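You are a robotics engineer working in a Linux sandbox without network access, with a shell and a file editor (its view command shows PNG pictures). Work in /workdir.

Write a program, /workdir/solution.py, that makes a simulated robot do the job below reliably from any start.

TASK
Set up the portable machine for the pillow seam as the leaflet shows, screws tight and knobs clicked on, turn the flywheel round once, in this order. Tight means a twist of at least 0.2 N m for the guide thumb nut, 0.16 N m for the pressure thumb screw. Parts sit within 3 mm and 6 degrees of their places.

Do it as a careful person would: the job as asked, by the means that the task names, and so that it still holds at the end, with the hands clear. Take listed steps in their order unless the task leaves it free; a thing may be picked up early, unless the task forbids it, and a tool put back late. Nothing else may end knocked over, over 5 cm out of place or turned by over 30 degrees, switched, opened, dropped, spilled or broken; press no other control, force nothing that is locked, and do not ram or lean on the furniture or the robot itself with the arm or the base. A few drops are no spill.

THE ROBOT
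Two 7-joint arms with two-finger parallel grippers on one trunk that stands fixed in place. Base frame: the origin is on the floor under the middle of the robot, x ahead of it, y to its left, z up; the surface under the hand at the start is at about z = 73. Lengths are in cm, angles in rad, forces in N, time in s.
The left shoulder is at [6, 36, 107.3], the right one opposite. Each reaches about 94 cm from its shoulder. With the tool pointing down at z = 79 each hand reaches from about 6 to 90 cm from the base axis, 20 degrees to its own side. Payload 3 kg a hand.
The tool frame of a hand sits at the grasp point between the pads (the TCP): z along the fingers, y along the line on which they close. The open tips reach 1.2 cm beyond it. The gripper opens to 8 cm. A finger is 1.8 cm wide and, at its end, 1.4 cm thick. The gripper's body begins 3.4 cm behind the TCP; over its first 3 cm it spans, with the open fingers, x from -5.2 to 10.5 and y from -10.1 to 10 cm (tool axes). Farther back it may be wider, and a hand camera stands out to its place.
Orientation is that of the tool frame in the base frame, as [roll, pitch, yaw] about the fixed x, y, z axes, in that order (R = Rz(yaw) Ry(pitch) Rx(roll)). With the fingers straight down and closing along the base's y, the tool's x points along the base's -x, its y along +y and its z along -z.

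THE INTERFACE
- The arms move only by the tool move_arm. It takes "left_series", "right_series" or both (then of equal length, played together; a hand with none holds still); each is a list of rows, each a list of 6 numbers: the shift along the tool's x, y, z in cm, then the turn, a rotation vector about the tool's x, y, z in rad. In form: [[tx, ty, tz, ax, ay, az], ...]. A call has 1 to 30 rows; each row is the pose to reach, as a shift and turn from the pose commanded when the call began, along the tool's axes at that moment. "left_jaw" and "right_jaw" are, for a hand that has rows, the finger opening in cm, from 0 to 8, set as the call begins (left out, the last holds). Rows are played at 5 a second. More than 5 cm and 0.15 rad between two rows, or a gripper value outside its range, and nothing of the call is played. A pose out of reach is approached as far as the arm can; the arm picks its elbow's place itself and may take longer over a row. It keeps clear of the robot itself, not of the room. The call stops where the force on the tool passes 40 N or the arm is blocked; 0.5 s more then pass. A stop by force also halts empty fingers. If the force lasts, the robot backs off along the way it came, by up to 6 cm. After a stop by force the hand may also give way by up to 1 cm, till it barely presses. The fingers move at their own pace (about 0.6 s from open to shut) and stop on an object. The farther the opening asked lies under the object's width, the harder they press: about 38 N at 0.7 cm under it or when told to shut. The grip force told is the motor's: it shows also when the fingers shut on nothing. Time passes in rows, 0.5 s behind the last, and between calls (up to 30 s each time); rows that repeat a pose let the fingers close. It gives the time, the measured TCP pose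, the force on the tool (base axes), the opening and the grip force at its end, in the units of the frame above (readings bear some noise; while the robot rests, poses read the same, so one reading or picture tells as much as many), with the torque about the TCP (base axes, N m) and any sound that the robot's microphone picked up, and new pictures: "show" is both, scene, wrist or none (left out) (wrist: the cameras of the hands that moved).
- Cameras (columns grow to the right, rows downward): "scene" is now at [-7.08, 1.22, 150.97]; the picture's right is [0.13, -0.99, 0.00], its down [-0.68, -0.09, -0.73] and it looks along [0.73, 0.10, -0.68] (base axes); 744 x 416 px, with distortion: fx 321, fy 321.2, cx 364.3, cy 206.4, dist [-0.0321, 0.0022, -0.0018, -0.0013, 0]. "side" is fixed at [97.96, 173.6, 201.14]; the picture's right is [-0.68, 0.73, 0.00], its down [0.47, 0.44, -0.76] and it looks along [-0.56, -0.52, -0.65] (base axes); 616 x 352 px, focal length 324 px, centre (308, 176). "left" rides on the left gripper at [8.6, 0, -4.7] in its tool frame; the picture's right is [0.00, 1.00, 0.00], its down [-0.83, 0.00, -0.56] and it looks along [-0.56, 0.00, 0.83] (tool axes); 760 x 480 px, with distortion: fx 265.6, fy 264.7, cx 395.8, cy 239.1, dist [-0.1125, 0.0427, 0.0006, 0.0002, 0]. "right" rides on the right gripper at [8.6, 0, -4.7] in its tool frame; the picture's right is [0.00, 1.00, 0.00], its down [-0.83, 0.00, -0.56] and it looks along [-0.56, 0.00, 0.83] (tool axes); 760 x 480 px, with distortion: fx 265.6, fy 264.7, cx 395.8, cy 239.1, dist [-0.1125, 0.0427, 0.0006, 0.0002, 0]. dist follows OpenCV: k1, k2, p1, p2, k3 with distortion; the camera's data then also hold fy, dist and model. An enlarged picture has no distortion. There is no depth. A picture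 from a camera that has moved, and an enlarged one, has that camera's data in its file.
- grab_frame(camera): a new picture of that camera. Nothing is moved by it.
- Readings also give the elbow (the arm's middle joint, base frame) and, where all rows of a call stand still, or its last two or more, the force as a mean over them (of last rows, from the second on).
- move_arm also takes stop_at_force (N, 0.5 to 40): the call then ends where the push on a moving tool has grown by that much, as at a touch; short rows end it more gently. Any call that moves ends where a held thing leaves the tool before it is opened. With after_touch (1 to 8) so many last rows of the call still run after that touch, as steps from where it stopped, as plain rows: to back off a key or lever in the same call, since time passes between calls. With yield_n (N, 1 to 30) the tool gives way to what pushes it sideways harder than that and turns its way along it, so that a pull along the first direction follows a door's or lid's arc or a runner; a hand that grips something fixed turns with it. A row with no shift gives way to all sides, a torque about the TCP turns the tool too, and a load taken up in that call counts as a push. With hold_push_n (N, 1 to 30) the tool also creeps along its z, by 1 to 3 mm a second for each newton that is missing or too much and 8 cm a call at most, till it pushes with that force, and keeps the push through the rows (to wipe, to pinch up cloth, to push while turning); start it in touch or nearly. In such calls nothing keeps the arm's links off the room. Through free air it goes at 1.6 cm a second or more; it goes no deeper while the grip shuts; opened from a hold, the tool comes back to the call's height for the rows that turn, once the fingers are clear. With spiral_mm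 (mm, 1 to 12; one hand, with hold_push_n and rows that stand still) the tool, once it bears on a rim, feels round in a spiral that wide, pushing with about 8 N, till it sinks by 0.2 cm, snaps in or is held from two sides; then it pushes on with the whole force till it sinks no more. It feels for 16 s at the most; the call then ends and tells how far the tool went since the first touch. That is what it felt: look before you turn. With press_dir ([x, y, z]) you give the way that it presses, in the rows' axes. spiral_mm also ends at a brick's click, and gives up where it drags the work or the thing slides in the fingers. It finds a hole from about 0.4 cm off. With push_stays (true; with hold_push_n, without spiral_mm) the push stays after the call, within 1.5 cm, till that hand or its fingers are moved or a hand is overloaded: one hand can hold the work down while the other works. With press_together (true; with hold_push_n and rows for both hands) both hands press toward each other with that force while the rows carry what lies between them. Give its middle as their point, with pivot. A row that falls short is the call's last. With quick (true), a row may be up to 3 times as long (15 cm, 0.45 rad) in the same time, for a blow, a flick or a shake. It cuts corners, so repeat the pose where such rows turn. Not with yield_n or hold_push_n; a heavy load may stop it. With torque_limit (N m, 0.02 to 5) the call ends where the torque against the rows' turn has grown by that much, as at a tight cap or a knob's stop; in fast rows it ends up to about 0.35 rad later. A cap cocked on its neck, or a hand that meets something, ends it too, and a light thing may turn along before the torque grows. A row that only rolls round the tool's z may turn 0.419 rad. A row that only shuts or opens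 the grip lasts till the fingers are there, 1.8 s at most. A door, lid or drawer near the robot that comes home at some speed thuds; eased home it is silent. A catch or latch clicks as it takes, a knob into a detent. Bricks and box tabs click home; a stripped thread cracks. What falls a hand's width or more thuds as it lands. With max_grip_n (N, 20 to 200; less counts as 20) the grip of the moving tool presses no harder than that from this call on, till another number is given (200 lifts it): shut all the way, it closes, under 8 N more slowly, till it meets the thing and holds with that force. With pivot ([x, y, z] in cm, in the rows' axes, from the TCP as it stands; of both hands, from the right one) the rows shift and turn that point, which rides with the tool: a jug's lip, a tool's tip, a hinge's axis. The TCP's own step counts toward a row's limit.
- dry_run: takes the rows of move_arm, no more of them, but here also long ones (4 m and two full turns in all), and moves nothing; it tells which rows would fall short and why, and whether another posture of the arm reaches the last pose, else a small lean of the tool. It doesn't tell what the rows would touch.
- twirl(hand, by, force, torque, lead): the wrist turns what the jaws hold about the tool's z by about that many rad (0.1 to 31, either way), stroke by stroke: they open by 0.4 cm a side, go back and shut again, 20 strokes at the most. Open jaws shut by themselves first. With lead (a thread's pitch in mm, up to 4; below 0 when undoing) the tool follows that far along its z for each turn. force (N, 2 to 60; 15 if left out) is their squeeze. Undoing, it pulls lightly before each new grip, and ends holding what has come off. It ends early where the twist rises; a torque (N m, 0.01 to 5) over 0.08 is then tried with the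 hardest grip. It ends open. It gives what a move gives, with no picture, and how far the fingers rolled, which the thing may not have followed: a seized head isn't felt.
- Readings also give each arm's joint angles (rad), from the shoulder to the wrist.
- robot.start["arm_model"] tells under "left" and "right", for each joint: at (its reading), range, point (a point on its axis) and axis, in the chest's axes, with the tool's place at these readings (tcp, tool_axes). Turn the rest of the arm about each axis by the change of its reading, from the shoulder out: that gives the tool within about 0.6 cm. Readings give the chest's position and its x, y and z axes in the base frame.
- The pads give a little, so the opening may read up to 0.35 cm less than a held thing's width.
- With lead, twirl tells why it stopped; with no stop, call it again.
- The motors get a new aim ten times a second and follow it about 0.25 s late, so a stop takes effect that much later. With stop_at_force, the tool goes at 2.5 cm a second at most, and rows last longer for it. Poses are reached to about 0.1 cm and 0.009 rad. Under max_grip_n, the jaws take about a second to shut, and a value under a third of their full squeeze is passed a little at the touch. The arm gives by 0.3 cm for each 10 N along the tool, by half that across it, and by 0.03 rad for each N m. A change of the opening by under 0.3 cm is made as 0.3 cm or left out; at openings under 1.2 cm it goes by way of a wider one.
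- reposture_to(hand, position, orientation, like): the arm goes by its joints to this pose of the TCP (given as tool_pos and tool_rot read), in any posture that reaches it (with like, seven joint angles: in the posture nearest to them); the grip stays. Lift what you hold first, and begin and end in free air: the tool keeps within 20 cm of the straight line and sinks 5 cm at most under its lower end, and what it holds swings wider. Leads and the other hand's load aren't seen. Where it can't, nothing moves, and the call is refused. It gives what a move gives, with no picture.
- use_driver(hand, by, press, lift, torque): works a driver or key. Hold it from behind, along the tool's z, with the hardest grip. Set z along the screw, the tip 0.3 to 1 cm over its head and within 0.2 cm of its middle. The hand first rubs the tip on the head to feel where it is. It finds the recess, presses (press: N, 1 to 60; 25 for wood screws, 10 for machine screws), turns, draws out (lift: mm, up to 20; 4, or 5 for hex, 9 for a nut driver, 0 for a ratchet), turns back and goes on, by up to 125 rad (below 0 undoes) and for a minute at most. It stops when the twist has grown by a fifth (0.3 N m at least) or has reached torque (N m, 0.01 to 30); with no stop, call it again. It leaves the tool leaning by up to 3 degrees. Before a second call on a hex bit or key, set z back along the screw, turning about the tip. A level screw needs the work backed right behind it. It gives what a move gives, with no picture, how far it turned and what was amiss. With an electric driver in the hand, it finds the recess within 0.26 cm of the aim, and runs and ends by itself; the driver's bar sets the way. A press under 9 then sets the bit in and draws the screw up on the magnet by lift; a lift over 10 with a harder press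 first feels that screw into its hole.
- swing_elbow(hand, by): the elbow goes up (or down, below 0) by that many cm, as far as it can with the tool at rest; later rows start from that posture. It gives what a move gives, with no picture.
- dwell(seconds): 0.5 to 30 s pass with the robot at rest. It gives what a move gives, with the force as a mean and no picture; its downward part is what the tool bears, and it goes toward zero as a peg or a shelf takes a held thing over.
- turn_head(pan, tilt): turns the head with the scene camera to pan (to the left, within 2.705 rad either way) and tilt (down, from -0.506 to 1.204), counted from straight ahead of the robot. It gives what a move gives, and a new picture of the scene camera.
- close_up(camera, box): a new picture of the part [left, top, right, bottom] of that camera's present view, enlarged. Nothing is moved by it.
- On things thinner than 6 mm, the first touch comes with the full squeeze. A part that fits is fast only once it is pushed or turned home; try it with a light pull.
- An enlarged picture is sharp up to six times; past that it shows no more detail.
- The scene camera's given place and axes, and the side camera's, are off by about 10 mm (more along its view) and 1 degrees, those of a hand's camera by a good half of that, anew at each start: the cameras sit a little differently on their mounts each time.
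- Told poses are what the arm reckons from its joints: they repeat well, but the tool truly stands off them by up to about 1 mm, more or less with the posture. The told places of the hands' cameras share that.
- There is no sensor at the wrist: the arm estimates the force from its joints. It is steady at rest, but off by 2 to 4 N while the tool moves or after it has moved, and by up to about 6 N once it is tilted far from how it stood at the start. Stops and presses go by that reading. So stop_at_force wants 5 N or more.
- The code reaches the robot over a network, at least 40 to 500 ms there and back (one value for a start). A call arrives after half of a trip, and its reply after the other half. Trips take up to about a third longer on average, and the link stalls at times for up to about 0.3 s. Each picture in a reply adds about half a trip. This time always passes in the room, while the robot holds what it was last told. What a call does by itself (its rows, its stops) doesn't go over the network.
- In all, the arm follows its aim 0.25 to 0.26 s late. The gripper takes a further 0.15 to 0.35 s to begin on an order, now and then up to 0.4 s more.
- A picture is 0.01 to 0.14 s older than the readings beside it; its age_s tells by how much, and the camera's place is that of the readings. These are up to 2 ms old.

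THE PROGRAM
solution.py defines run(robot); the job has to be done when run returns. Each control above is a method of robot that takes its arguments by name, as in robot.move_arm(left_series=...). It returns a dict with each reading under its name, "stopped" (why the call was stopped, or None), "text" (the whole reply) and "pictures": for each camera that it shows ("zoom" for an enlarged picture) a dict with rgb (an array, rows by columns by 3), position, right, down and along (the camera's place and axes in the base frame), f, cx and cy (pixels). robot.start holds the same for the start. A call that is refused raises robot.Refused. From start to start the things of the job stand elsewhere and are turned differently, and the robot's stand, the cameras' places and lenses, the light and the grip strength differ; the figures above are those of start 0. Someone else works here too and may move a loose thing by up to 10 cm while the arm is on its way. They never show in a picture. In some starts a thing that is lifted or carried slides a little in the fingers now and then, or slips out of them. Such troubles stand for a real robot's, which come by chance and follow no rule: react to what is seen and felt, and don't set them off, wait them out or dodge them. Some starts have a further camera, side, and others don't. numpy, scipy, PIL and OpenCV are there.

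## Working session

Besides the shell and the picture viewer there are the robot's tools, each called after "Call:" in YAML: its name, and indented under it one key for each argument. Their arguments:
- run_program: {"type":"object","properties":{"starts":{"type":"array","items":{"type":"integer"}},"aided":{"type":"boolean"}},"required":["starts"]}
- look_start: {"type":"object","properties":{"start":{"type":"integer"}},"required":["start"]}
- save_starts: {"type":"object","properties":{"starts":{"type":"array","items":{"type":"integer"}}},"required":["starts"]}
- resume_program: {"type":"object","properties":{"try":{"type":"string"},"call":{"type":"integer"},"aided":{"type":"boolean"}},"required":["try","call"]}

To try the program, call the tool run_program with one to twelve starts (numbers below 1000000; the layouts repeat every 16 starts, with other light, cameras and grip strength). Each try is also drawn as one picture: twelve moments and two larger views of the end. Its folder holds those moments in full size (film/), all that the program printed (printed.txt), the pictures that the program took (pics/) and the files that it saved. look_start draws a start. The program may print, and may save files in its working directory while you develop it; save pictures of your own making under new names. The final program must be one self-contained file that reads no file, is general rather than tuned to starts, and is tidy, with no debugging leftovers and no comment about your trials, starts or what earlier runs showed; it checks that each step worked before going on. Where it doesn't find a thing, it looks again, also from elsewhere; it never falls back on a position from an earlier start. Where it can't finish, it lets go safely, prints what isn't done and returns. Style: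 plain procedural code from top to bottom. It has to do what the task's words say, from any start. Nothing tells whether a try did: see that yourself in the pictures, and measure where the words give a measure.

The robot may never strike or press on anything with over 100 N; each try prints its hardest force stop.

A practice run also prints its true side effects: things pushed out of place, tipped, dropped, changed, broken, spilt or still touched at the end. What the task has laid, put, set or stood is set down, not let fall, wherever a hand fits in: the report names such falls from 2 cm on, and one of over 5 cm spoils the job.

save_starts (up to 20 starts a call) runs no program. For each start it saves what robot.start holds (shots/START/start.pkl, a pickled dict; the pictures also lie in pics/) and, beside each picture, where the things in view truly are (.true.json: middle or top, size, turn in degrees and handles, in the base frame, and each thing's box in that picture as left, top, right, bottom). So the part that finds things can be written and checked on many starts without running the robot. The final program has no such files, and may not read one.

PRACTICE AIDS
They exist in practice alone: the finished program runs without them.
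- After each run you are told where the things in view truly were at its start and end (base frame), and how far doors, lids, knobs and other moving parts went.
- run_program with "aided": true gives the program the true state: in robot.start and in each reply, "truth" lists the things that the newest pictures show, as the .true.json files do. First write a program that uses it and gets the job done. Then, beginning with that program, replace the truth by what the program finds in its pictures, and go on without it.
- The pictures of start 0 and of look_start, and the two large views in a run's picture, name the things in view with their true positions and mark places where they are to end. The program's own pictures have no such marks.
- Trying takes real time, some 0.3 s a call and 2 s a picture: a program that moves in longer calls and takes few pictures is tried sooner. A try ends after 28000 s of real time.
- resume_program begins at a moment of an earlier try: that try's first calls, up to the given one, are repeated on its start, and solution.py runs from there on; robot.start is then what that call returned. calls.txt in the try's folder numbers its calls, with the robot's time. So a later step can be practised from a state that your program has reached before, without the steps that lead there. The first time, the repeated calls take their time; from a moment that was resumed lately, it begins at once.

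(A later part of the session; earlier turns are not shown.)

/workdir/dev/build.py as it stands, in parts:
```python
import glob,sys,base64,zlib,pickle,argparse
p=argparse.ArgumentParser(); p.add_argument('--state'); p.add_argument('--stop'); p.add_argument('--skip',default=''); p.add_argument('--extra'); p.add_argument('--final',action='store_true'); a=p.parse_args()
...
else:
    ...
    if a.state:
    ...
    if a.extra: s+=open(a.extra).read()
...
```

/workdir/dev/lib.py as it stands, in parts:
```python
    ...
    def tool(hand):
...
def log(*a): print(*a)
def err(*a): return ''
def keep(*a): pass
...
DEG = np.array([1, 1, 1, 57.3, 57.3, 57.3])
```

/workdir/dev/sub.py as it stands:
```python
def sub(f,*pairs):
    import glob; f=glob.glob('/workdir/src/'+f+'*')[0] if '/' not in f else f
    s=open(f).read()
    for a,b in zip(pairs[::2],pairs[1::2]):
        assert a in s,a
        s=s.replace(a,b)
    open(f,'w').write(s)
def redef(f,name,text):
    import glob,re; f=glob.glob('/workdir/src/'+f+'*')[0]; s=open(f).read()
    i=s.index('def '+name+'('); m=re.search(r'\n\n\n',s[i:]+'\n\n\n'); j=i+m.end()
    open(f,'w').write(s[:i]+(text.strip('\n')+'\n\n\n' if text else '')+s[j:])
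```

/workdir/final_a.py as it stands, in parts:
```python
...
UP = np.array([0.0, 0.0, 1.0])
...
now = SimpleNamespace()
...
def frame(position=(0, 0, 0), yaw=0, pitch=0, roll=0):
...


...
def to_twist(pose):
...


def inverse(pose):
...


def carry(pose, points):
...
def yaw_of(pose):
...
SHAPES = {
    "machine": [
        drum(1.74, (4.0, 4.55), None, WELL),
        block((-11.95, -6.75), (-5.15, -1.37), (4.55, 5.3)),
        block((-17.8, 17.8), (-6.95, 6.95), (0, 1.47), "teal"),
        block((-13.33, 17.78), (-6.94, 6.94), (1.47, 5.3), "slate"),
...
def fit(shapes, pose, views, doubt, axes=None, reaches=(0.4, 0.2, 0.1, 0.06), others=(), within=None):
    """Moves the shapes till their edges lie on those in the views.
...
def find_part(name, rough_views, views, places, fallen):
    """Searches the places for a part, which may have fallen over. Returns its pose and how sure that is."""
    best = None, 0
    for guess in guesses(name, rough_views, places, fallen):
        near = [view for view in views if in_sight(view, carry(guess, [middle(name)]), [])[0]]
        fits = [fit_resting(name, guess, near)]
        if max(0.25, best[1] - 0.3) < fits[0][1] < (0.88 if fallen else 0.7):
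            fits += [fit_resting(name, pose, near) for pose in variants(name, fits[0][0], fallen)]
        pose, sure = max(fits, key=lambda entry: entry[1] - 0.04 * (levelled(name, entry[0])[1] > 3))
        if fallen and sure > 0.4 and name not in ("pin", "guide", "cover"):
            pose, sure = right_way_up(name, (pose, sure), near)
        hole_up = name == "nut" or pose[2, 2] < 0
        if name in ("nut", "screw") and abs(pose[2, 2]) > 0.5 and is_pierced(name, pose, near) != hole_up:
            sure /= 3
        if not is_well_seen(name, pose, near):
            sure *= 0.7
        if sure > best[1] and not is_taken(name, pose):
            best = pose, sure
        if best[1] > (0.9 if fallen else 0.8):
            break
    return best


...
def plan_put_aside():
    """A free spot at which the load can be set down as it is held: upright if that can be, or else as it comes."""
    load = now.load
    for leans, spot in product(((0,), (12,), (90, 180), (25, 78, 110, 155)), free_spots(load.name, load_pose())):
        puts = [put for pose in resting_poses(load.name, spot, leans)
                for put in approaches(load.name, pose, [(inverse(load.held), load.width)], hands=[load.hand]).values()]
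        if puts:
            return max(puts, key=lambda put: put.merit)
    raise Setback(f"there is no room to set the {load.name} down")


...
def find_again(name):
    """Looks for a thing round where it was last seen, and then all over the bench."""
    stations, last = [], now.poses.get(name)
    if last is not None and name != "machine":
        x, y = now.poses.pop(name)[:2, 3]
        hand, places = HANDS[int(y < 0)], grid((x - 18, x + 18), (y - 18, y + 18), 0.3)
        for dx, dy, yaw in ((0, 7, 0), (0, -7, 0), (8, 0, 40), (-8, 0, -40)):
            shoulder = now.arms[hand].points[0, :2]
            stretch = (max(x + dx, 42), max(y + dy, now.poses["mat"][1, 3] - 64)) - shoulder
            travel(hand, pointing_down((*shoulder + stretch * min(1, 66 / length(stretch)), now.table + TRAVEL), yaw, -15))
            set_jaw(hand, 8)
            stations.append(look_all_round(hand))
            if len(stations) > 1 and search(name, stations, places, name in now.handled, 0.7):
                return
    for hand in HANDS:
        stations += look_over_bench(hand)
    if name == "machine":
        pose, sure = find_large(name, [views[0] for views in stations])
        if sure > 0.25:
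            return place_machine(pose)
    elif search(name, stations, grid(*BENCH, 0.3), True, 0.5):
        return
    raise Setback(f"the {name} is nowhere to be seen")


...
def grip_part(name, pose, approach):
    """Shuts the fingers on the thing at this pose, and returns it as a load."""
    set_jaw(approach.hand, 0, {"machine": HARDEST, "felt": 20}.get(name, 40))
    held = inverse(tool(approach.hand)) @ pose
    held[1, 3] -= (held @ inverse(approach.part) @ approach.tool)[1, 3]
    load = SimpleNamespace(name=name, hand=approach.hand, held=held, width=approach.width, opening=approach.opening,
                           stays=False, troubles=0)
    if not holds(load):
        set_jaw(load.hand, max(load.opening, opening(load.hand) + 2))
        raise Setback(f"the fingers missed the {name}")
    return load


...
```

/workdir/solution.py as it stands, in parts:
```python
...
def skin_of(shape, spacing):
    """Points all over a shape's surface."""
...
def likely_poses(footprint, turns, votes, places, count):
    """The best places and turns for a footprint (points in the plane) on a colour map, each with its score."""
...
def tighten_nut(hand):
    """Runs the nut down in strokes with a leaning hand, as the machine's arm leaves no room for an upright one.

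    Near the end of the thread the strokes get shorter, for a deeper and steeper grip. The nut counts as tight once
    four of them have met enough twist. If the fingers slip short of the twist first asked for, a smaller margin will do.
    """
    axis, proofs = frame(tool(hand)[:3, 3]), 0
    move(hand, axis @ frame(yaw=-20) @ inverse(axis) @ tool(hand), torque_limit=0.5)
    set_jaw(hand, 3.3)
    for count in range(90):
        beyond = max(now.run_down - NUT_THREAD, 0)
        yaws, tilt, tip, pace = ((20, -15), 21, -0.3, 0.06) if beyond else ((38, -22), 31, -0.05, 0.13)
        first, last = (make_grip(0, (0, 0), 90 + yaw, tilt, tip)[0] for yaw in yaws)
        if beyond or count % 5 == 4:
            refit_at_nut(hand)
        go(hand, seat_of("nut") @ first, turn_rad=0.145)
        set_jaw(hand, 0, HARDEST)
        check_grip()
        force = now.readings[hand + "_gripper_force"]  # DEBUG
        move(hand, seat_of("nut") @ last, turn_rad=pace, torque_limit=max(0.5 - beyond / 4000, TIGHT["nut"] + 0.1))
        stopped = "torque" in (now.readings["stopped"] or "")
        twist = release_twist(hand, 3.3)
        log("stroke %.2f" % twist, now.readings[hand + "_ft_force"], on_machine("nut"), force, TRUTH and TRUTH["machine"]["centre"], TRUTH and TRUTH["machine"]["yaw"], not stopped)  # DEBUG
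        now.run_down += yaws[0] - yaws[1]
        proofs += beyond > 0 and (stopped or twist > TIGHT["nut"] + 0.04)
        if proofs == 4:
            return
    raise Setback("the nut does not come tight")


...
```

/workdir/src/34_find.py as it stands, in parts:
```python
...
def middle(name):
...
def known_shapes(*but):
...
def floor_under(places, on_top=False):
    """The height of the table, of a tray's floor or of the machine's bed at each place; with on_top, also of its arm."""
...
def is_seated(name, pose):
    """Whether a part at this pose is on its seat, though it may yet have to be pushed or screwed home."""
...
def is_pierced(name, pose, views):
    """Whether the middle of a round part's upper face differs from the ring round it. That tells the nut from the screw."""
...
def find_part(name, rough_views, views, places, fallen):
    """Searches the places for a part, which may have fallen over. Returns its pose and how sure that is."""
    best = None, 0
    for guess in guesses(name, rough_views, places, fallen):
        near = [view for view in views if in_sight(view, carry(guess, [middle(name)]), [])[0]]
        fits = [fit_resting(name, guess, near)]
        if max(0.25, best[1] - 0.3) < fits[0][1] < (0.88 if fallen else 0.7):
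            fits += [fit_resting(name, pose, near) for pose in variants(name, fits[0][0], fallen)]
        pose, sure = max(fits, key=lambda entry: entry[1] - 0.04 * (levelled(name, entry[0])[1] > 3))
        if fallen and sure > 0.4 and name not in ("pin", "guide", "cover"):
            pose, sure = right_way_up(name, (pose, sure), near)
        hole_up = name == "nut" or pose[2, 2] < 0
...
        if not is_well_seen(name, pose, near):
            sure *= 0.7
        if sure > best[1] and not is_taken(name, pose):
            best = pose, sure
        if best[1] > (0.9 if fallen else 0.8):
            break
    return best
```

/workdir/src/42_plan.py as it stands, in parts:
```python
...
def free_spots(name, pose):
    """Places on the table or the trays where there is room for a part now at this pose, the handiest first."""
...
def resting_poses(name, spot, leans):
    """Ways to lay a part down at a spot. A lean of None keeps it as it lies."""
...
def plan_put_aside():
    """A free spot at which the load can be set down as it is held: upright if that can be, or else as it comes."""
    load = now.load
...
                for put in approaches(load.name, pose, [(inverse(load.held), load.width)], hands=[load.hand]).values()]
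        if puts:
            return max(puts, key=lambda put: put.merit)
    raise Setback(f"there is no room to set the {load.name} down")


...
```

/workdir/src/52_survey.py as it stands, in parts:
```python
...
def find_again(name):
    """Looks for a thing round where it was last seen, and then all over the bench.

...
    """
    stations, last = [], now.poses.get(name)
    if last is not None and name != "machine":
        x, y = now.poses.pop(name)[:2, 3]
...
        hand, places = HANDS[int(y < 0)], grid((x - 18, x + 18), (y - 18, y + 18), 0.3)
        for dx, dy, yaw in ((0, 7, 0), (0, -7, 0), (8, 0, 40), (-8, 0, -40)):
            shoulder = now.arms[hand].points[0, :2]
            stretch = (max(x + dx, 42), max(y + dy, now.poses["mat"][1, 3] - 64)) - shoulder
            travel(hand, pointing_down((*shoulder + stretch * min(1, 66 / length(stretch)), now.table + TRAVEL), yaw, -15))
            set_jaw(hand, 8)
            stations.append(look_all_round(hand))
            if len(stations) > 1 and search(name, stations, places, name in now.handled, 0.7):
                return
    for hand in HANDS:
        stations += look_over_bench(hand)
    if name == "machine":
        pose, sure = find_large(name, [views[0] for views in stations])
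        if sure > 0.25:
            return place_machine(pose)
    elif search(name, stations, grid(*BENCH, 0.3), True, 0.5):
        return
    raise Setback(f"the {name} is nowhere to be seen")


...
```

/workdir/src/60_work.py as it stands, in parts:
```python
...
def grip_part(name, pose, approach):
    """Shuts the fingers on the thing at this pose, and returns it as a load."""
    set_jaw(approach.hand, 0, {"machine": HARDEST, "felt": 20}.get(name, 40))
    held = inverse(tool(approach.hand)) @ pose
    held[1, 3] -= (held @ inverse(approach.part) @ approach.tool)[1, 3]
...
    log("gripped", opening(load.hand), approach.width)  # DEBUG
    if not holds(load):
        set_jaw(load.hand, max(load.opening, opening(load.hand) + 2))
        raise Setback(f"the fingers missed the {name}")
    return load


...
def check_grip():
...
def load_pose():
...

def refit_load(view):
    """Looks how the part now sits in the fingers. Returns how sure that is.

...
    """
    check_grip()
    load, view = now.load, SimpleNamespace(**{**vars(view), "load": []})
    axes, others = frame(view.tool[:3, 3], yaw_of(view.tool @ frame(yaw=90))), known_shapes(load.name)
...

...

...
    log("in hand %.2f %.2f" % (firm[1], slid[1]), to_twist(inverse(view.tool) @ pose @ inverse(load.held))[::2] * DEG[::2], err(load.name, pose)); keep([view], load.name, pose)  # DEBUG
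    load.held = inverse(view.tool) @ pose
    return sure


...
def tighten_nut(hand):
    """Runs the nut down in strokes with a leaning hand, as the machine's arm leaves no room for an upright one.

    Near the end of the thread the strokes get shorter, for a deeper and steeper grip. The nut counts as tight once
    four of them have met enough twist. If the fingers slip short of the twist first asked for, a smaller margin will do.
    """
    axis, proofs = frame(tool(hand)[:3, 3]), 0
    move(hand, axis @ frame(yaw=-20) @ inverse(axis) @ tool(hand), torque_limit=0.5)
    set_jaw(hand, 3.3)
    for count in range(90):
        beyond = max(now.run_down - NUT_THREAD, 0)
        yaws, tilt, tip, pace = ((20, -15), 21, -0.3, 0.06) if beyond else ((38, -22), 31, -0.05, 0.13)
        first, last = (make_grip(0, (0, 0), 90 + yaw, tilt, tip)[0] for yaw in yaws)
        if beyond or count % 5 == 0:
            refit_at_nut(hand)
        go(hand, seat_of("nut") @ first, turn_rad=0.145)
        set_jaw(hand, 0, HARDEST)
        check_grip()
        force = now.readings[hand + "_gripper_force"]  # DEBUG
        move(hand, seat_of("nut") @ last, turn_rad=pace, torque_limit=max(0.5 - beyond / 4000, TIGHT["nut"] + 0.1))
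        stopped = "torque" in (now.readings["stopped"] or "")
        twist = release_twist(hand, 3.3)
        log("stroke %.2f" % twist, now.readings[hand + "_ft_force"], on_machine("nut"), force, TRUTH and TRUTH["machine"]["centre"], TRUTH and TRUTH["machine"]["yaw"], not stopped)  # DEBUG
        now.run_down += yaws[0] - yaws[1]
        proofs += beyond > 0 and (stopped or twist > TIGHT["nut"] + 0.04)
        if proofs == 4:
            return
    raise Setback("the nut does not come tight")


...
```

```bash
cd /workdir && cat > /tmp/e.py <<'E'
exec(open('dev/sub.py').read())
redef('60','refit_load','''def refit_load(view):
    """Looks how the part now sits in the fingers. Returns how sure that is.

    One view tells little about depth, so only a clear slide counts, and none upward.
    """
    check_grip()
    load, view = now.load, SimpleNamespace(**{**vars(view), "load": []})
    axes, others = frame(view.tool[:3, 3], yaw_of(view.tool @ frame(yaw=90))), known_shapes(load.name)
    ceiling = carry(view.tool @ load.taken, middle(load.name))[2] + 0.15

    def attempt(doubt, *reaches):
        return fit(SHAPES[load.name], load_pose(), [view], (0.005, *doubt, 0.003, 0.003), axes, (*reaches, 0.15, 0.08), others)

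    firm, slid = attempt((0.02, 0.1, 2), 0.3), attempt((0.5, 0.5, 10), 0.8, 0.5, 0.3)
    if carry(firm[0], middle(load.name))[2] > ceiling:
        firm = attempt((0.02, 0.005, 1), 0.3)
    clear = slid[1] > max(firm[1] + 0.1, 0.55) and carry(slid[0], middle(load.name))[2] < ceiling
    pose, sure = slid if clear else firm
    log("in hand %.2f %.2f" % (firm[1], slid[1]), to_twist(inverse(view.tool) @ pose @ inverse(load.held))[::2] * DEG[::2], err(load.name, pose)); keep([view], load.name, pose)  # DEBUG
    load.held = inverse(view.tool) @ pose
    return sure
''')
sub('60','''held=held, width=approach.width, opening=approach.opening,
                           stays=False, troubles=0)''','''held=held, taken=held, width=approach.width,
                           opening=approach.opening, stays=False, troubles=0)''','count % 5 == 4','count % 5 == 0')
sub('42','''    for leans, spot in product(((0,), (12,), (90, 180), (25, 78, 110, 155)), free_spots(load.name, load_pose())):
        puts = [put for pose in resting_poses(load.name, spot, leans)
''','''    options = ((0,), 0), ((12,), 0), ((0,), 0.8), ((90, 180), 0), ((25, 78, 110, 155), 0)    # leans, and room for the fingertips
    for (leans, gap), spot in product(options, free_spots(load.name, load_pose())):
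        puts = [put for pose in resting_poses(load.name, spot + gap * UP, leans)
''')
sub('52','''    """Looks for a thing round where it was last seen, and then all over the bench."""
    stations, last = [], now.poses.get(name)
    if last is not None and name != "machine":
        x, y = now.poses.pop(name)[:2, 3]
''','''    """Looks for a thing round where it was last seen, and then all over the bench.

    If it was last on the machine, that may have been shifted with it, and is looked for first.
    """
    stations, last = [], now.poses.get(name)
    if last is not None and name != "machine":
        x, y = now.poses.pop(name)[:2, 3]
        if floor_under(last[:3, 3]) > now.table + 1:
            find_again("machine")
''')
sub('34','''        if name in ("nut", "screw") and abs(pose[2, 2]) > 0.5 and is_pierced(name, pose, near) != hole_up:
            sure /= 3
''','''        if name in ("nut", "screw") and abs(pose[2, 2]) > 0.5 and not is_seated(name, pose):
            sure /= 1 if is_pierced(name, pose, near) == hole_up else 3
''')
E
python3 /tmp/e.py; sed -n 60,100p src/34_find.py; grep -n "def \|^[A-Z]" dev/lib.py; ls dev
```

```text
def likely_poses(footprint, turns, votes, places, count):
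    """The best places and turns for a footprint (points in the plane) on a colour map, each with its score."""
    pitch = places[1, 0, 0] - places[0, 0, 0]
    size = int((length(footprint).max() + 1.5) / pitch)
    found = []
    for yaw in turns:
        cells = np.round(carry(frame(yaw=yaw), np.pad(footprint, ((0, 0), (0, 1)))) / pitch).astype(int) + size
        inner = np.zeros((2 * size + 1, 2 * size + 1), np.float32)
        inner[cells[:, 0], cells[:, 1]] = 1
        inner = cv2.morphologyEx(inner, cv2.MORPH_CLOSE, np.ones((3, 3)))
        border = cv2.dilate(inner, np.ones((7, 7))) - inner
        score = cv2.filter2D(votes, -1, inner / inner.sum() - 0.8 * border / border.sum(), borderType=cv2.BORDER_CONSTANT)
        peaks = np.argwhere((score == cv2.dilate(score, np.ones((7, 7)))) & (score > 0.1))
        found += [(score[i, j], yaw, places[i, j]) for i, j in peaks]
    best = []
    for score, yaw, place in sorted(found, key=lambda entry: -entry[0]):
        if len(best) < count and all(length(place - p) > 1.5 or 25 < abs(yaw - y) < 335 for _, y, p in best):
            best.append((score, yaw, place))
    return [(score, frame((*place, now.table), yaw)) for score, yaw, place in best]


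def grid(x, y, pitch):
    return np.stack(np.meshgrid(np.arange(*x, pitch), np.arange(*y, pitch), indexing="ij"), -1)


def find_large(name, views):
    """Finds the mat, a tray, the basket or the machine by the colour of its top, then by its edges."""
    colours, top, height, turns = {
        "mat": (["mat"], 0, 0, range(-20, 21, 2)),
        "machine": (["slate"], 3, 4, range(0, 360, 3)),
        "wide tray": (["beige", "slate", "steel", "olive", "sky", "black"], 0, 1, range(-30, 31, 2)),
        "narrow tray": (["beige"], 0, 1, range(-30, 31, 2)),
        "basket": (["brown", "fabric"], 0, 5.5, range(-45, 45, 3))}[name]
    places, others = grid(*BENCH, 0.5), known_shapes(name)
    votes = colour_map(colours, height, views, places, others) * (edge_room(places) > 0 if "mat" in now.poses else 1)
    fits = [fit(SHAPES[name], pose, views, (2, 2, 0.05, 0.01, 0.01, 4), None, (1.5, 0.8, 0.4), others)
            for _, pose in likely_poses(skin_of(SHAPES[name][top], 0.3)[:, :2], turns, votes, places, 4)]
    return max(fits, key=lambda entry: entry[1], default=(None, 0))


def find_leaflet(spots):
6:MOUNT=np.eye(4); MOUNT[:3,:3]=np.c_[[0,1,0],[-.8271,0,-.562],[-.562,0,.8271]]; MOUNT[:3,3]=[8.35,0,-4.55]
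7:def loadpic(f):
9:def loadview(f,hand,tl=None,opening=8,mount=MOUNT):
13:def load_survey(d):
17:SURVEYS={0:'runs/015_start0',**{s:'runs/016_start%d'%s for s in(1,3,6,9,10,13)}}
18:AB={'portable machine':'machine','bobbin case':'case','wound bobbin':'bobbin','throat plate':'plate','bobbin cover':'cover','half-inch edge guide':'guide','guide thumb nut':'nut','bed extension':'extension','width knob':'width knob','tension knob':'tension knob','pressure thumb screw':'screw','spare bobbin':'spare bobbin','spool holder pin':'pin','spool felt':'felt','top spool':'spool','spool cap':'cap'}
19:def truth(s):
24:def montage(ims,cols,out='/workdir/pics/a.png'):
29:def draw(view,shapes,pose,size=300,others=(),margin=1.25,at=None,rad=None,text=''):
41:def true_pose(t): return frame((*t['centre'][:2],t['centre'][2]-t['size'][2]/2),t['yaw'])
42:def old_views():
47:def stations_of(V):
54:def refine_dims(src,insts,reaches=(.2,.15,.1,.07,.05,.05),view_sigma=.1,fixed=(),tilt=.01,prior=.15):
83:def model_src(n):
90:def setup(s):
95:def fake_world(s):
98:    def tool(hand):
107:def descr(a):
110:def why(name,T,width,offsets=(),hands=HANDS):
117:def world(s):
129:def survey_views(run):
134:def run_stations(run):
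143:def state(f):
145:def log(*a): print(*a)
146:def err(*a): return ''
147:def keep(*a): pass
148:def pic_of(run):
151:def seat_views(run,step):
167:DEG = np.array([1, 1, 1, 57.3, 57.3, 57.3])
base0.py
brief.py
build.py
cal.pkl
cal3_0.pkl
cal3_1.pkl
cal5.pkl
calib.py
calls.sh
debug.py
drops.py
filt.py
hover.py
large.pkl
lib.py
m5.npy
mach.pkl
mont.py
mot0.py
nut.py
ortho.py
pics.py
poses0.pkl
poses1.pkl
poses10.pkl
poses13.pkl
poses3.pkl
poses6.pkl
poses9.pkl
rebuild.py
show.sh
slips.py
stat.py
sub.py
t1.py
t2.py
t3.py
t9.py
t_cal.py
t_cal2.py
t_cal3.py
t_cal4.py
t_col.py
t_dims.py
t_drop.py
t_find.py
t_fit.py
t_flip.py
t_hand.py
t_head.py
t_large.py
t_late.py
t_leaf.py
t_mach.py
t_meet.py
t_over.py
t_parts.py
t_plan.py
t_route.py
t_top.py
tools.py
x_drop.py
x_flip.py
x_screw.py
x_wheel.py
```

```bash
cd /workdir && cat > /tmp/e.py <<'E'
exec(open('dev/sub.py').read())
sub('34','''    fits = [fit(SHAPES[name], pose, views, (2, 2, 0.05, 0.01, 0.01, 4), None, (1.5, 0.8, 0.4), others)
            for _, pose in likely_poses(skin_of(SHAPES[name][top], 0.3)[:, :2], turns, votes, places, 4)]
''','''    poses = [pose for _, pose in likely_poses(skin_of(SHAPES[name][top], 0.3)[:, :2], turns, votes, places, 4)]
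    fits = [fit(SHAPES[name], pose, views, (2, 2, 0.05, 0.01, 0.01, 4), None, (1.5, 0.8, 0.4), others)
            for pose in (*poses, now.poses.get(name)) if pose is not None]
''')
E
python3 /tmp/e.py; grep -n "taken" src/60_work.py | head; python3 dev/build.py && python3 -c "import ast;ast.parse(open('solution.py').read())"
```

```text
68:    load = SimpleNamespace(name=name, hand=approach.hand, held=held, taken=held, width=approach.width,
98:    ceiling = carry(view.tool @ load.taken, middle(load.name))[2] + 0.15
456:    taken = grip_part(name, pose, receive)
459:    now.load = taken
516:    """Fits a part, or else sets it down where it can be taken anew for that. Returns whether it is fitted."""
```

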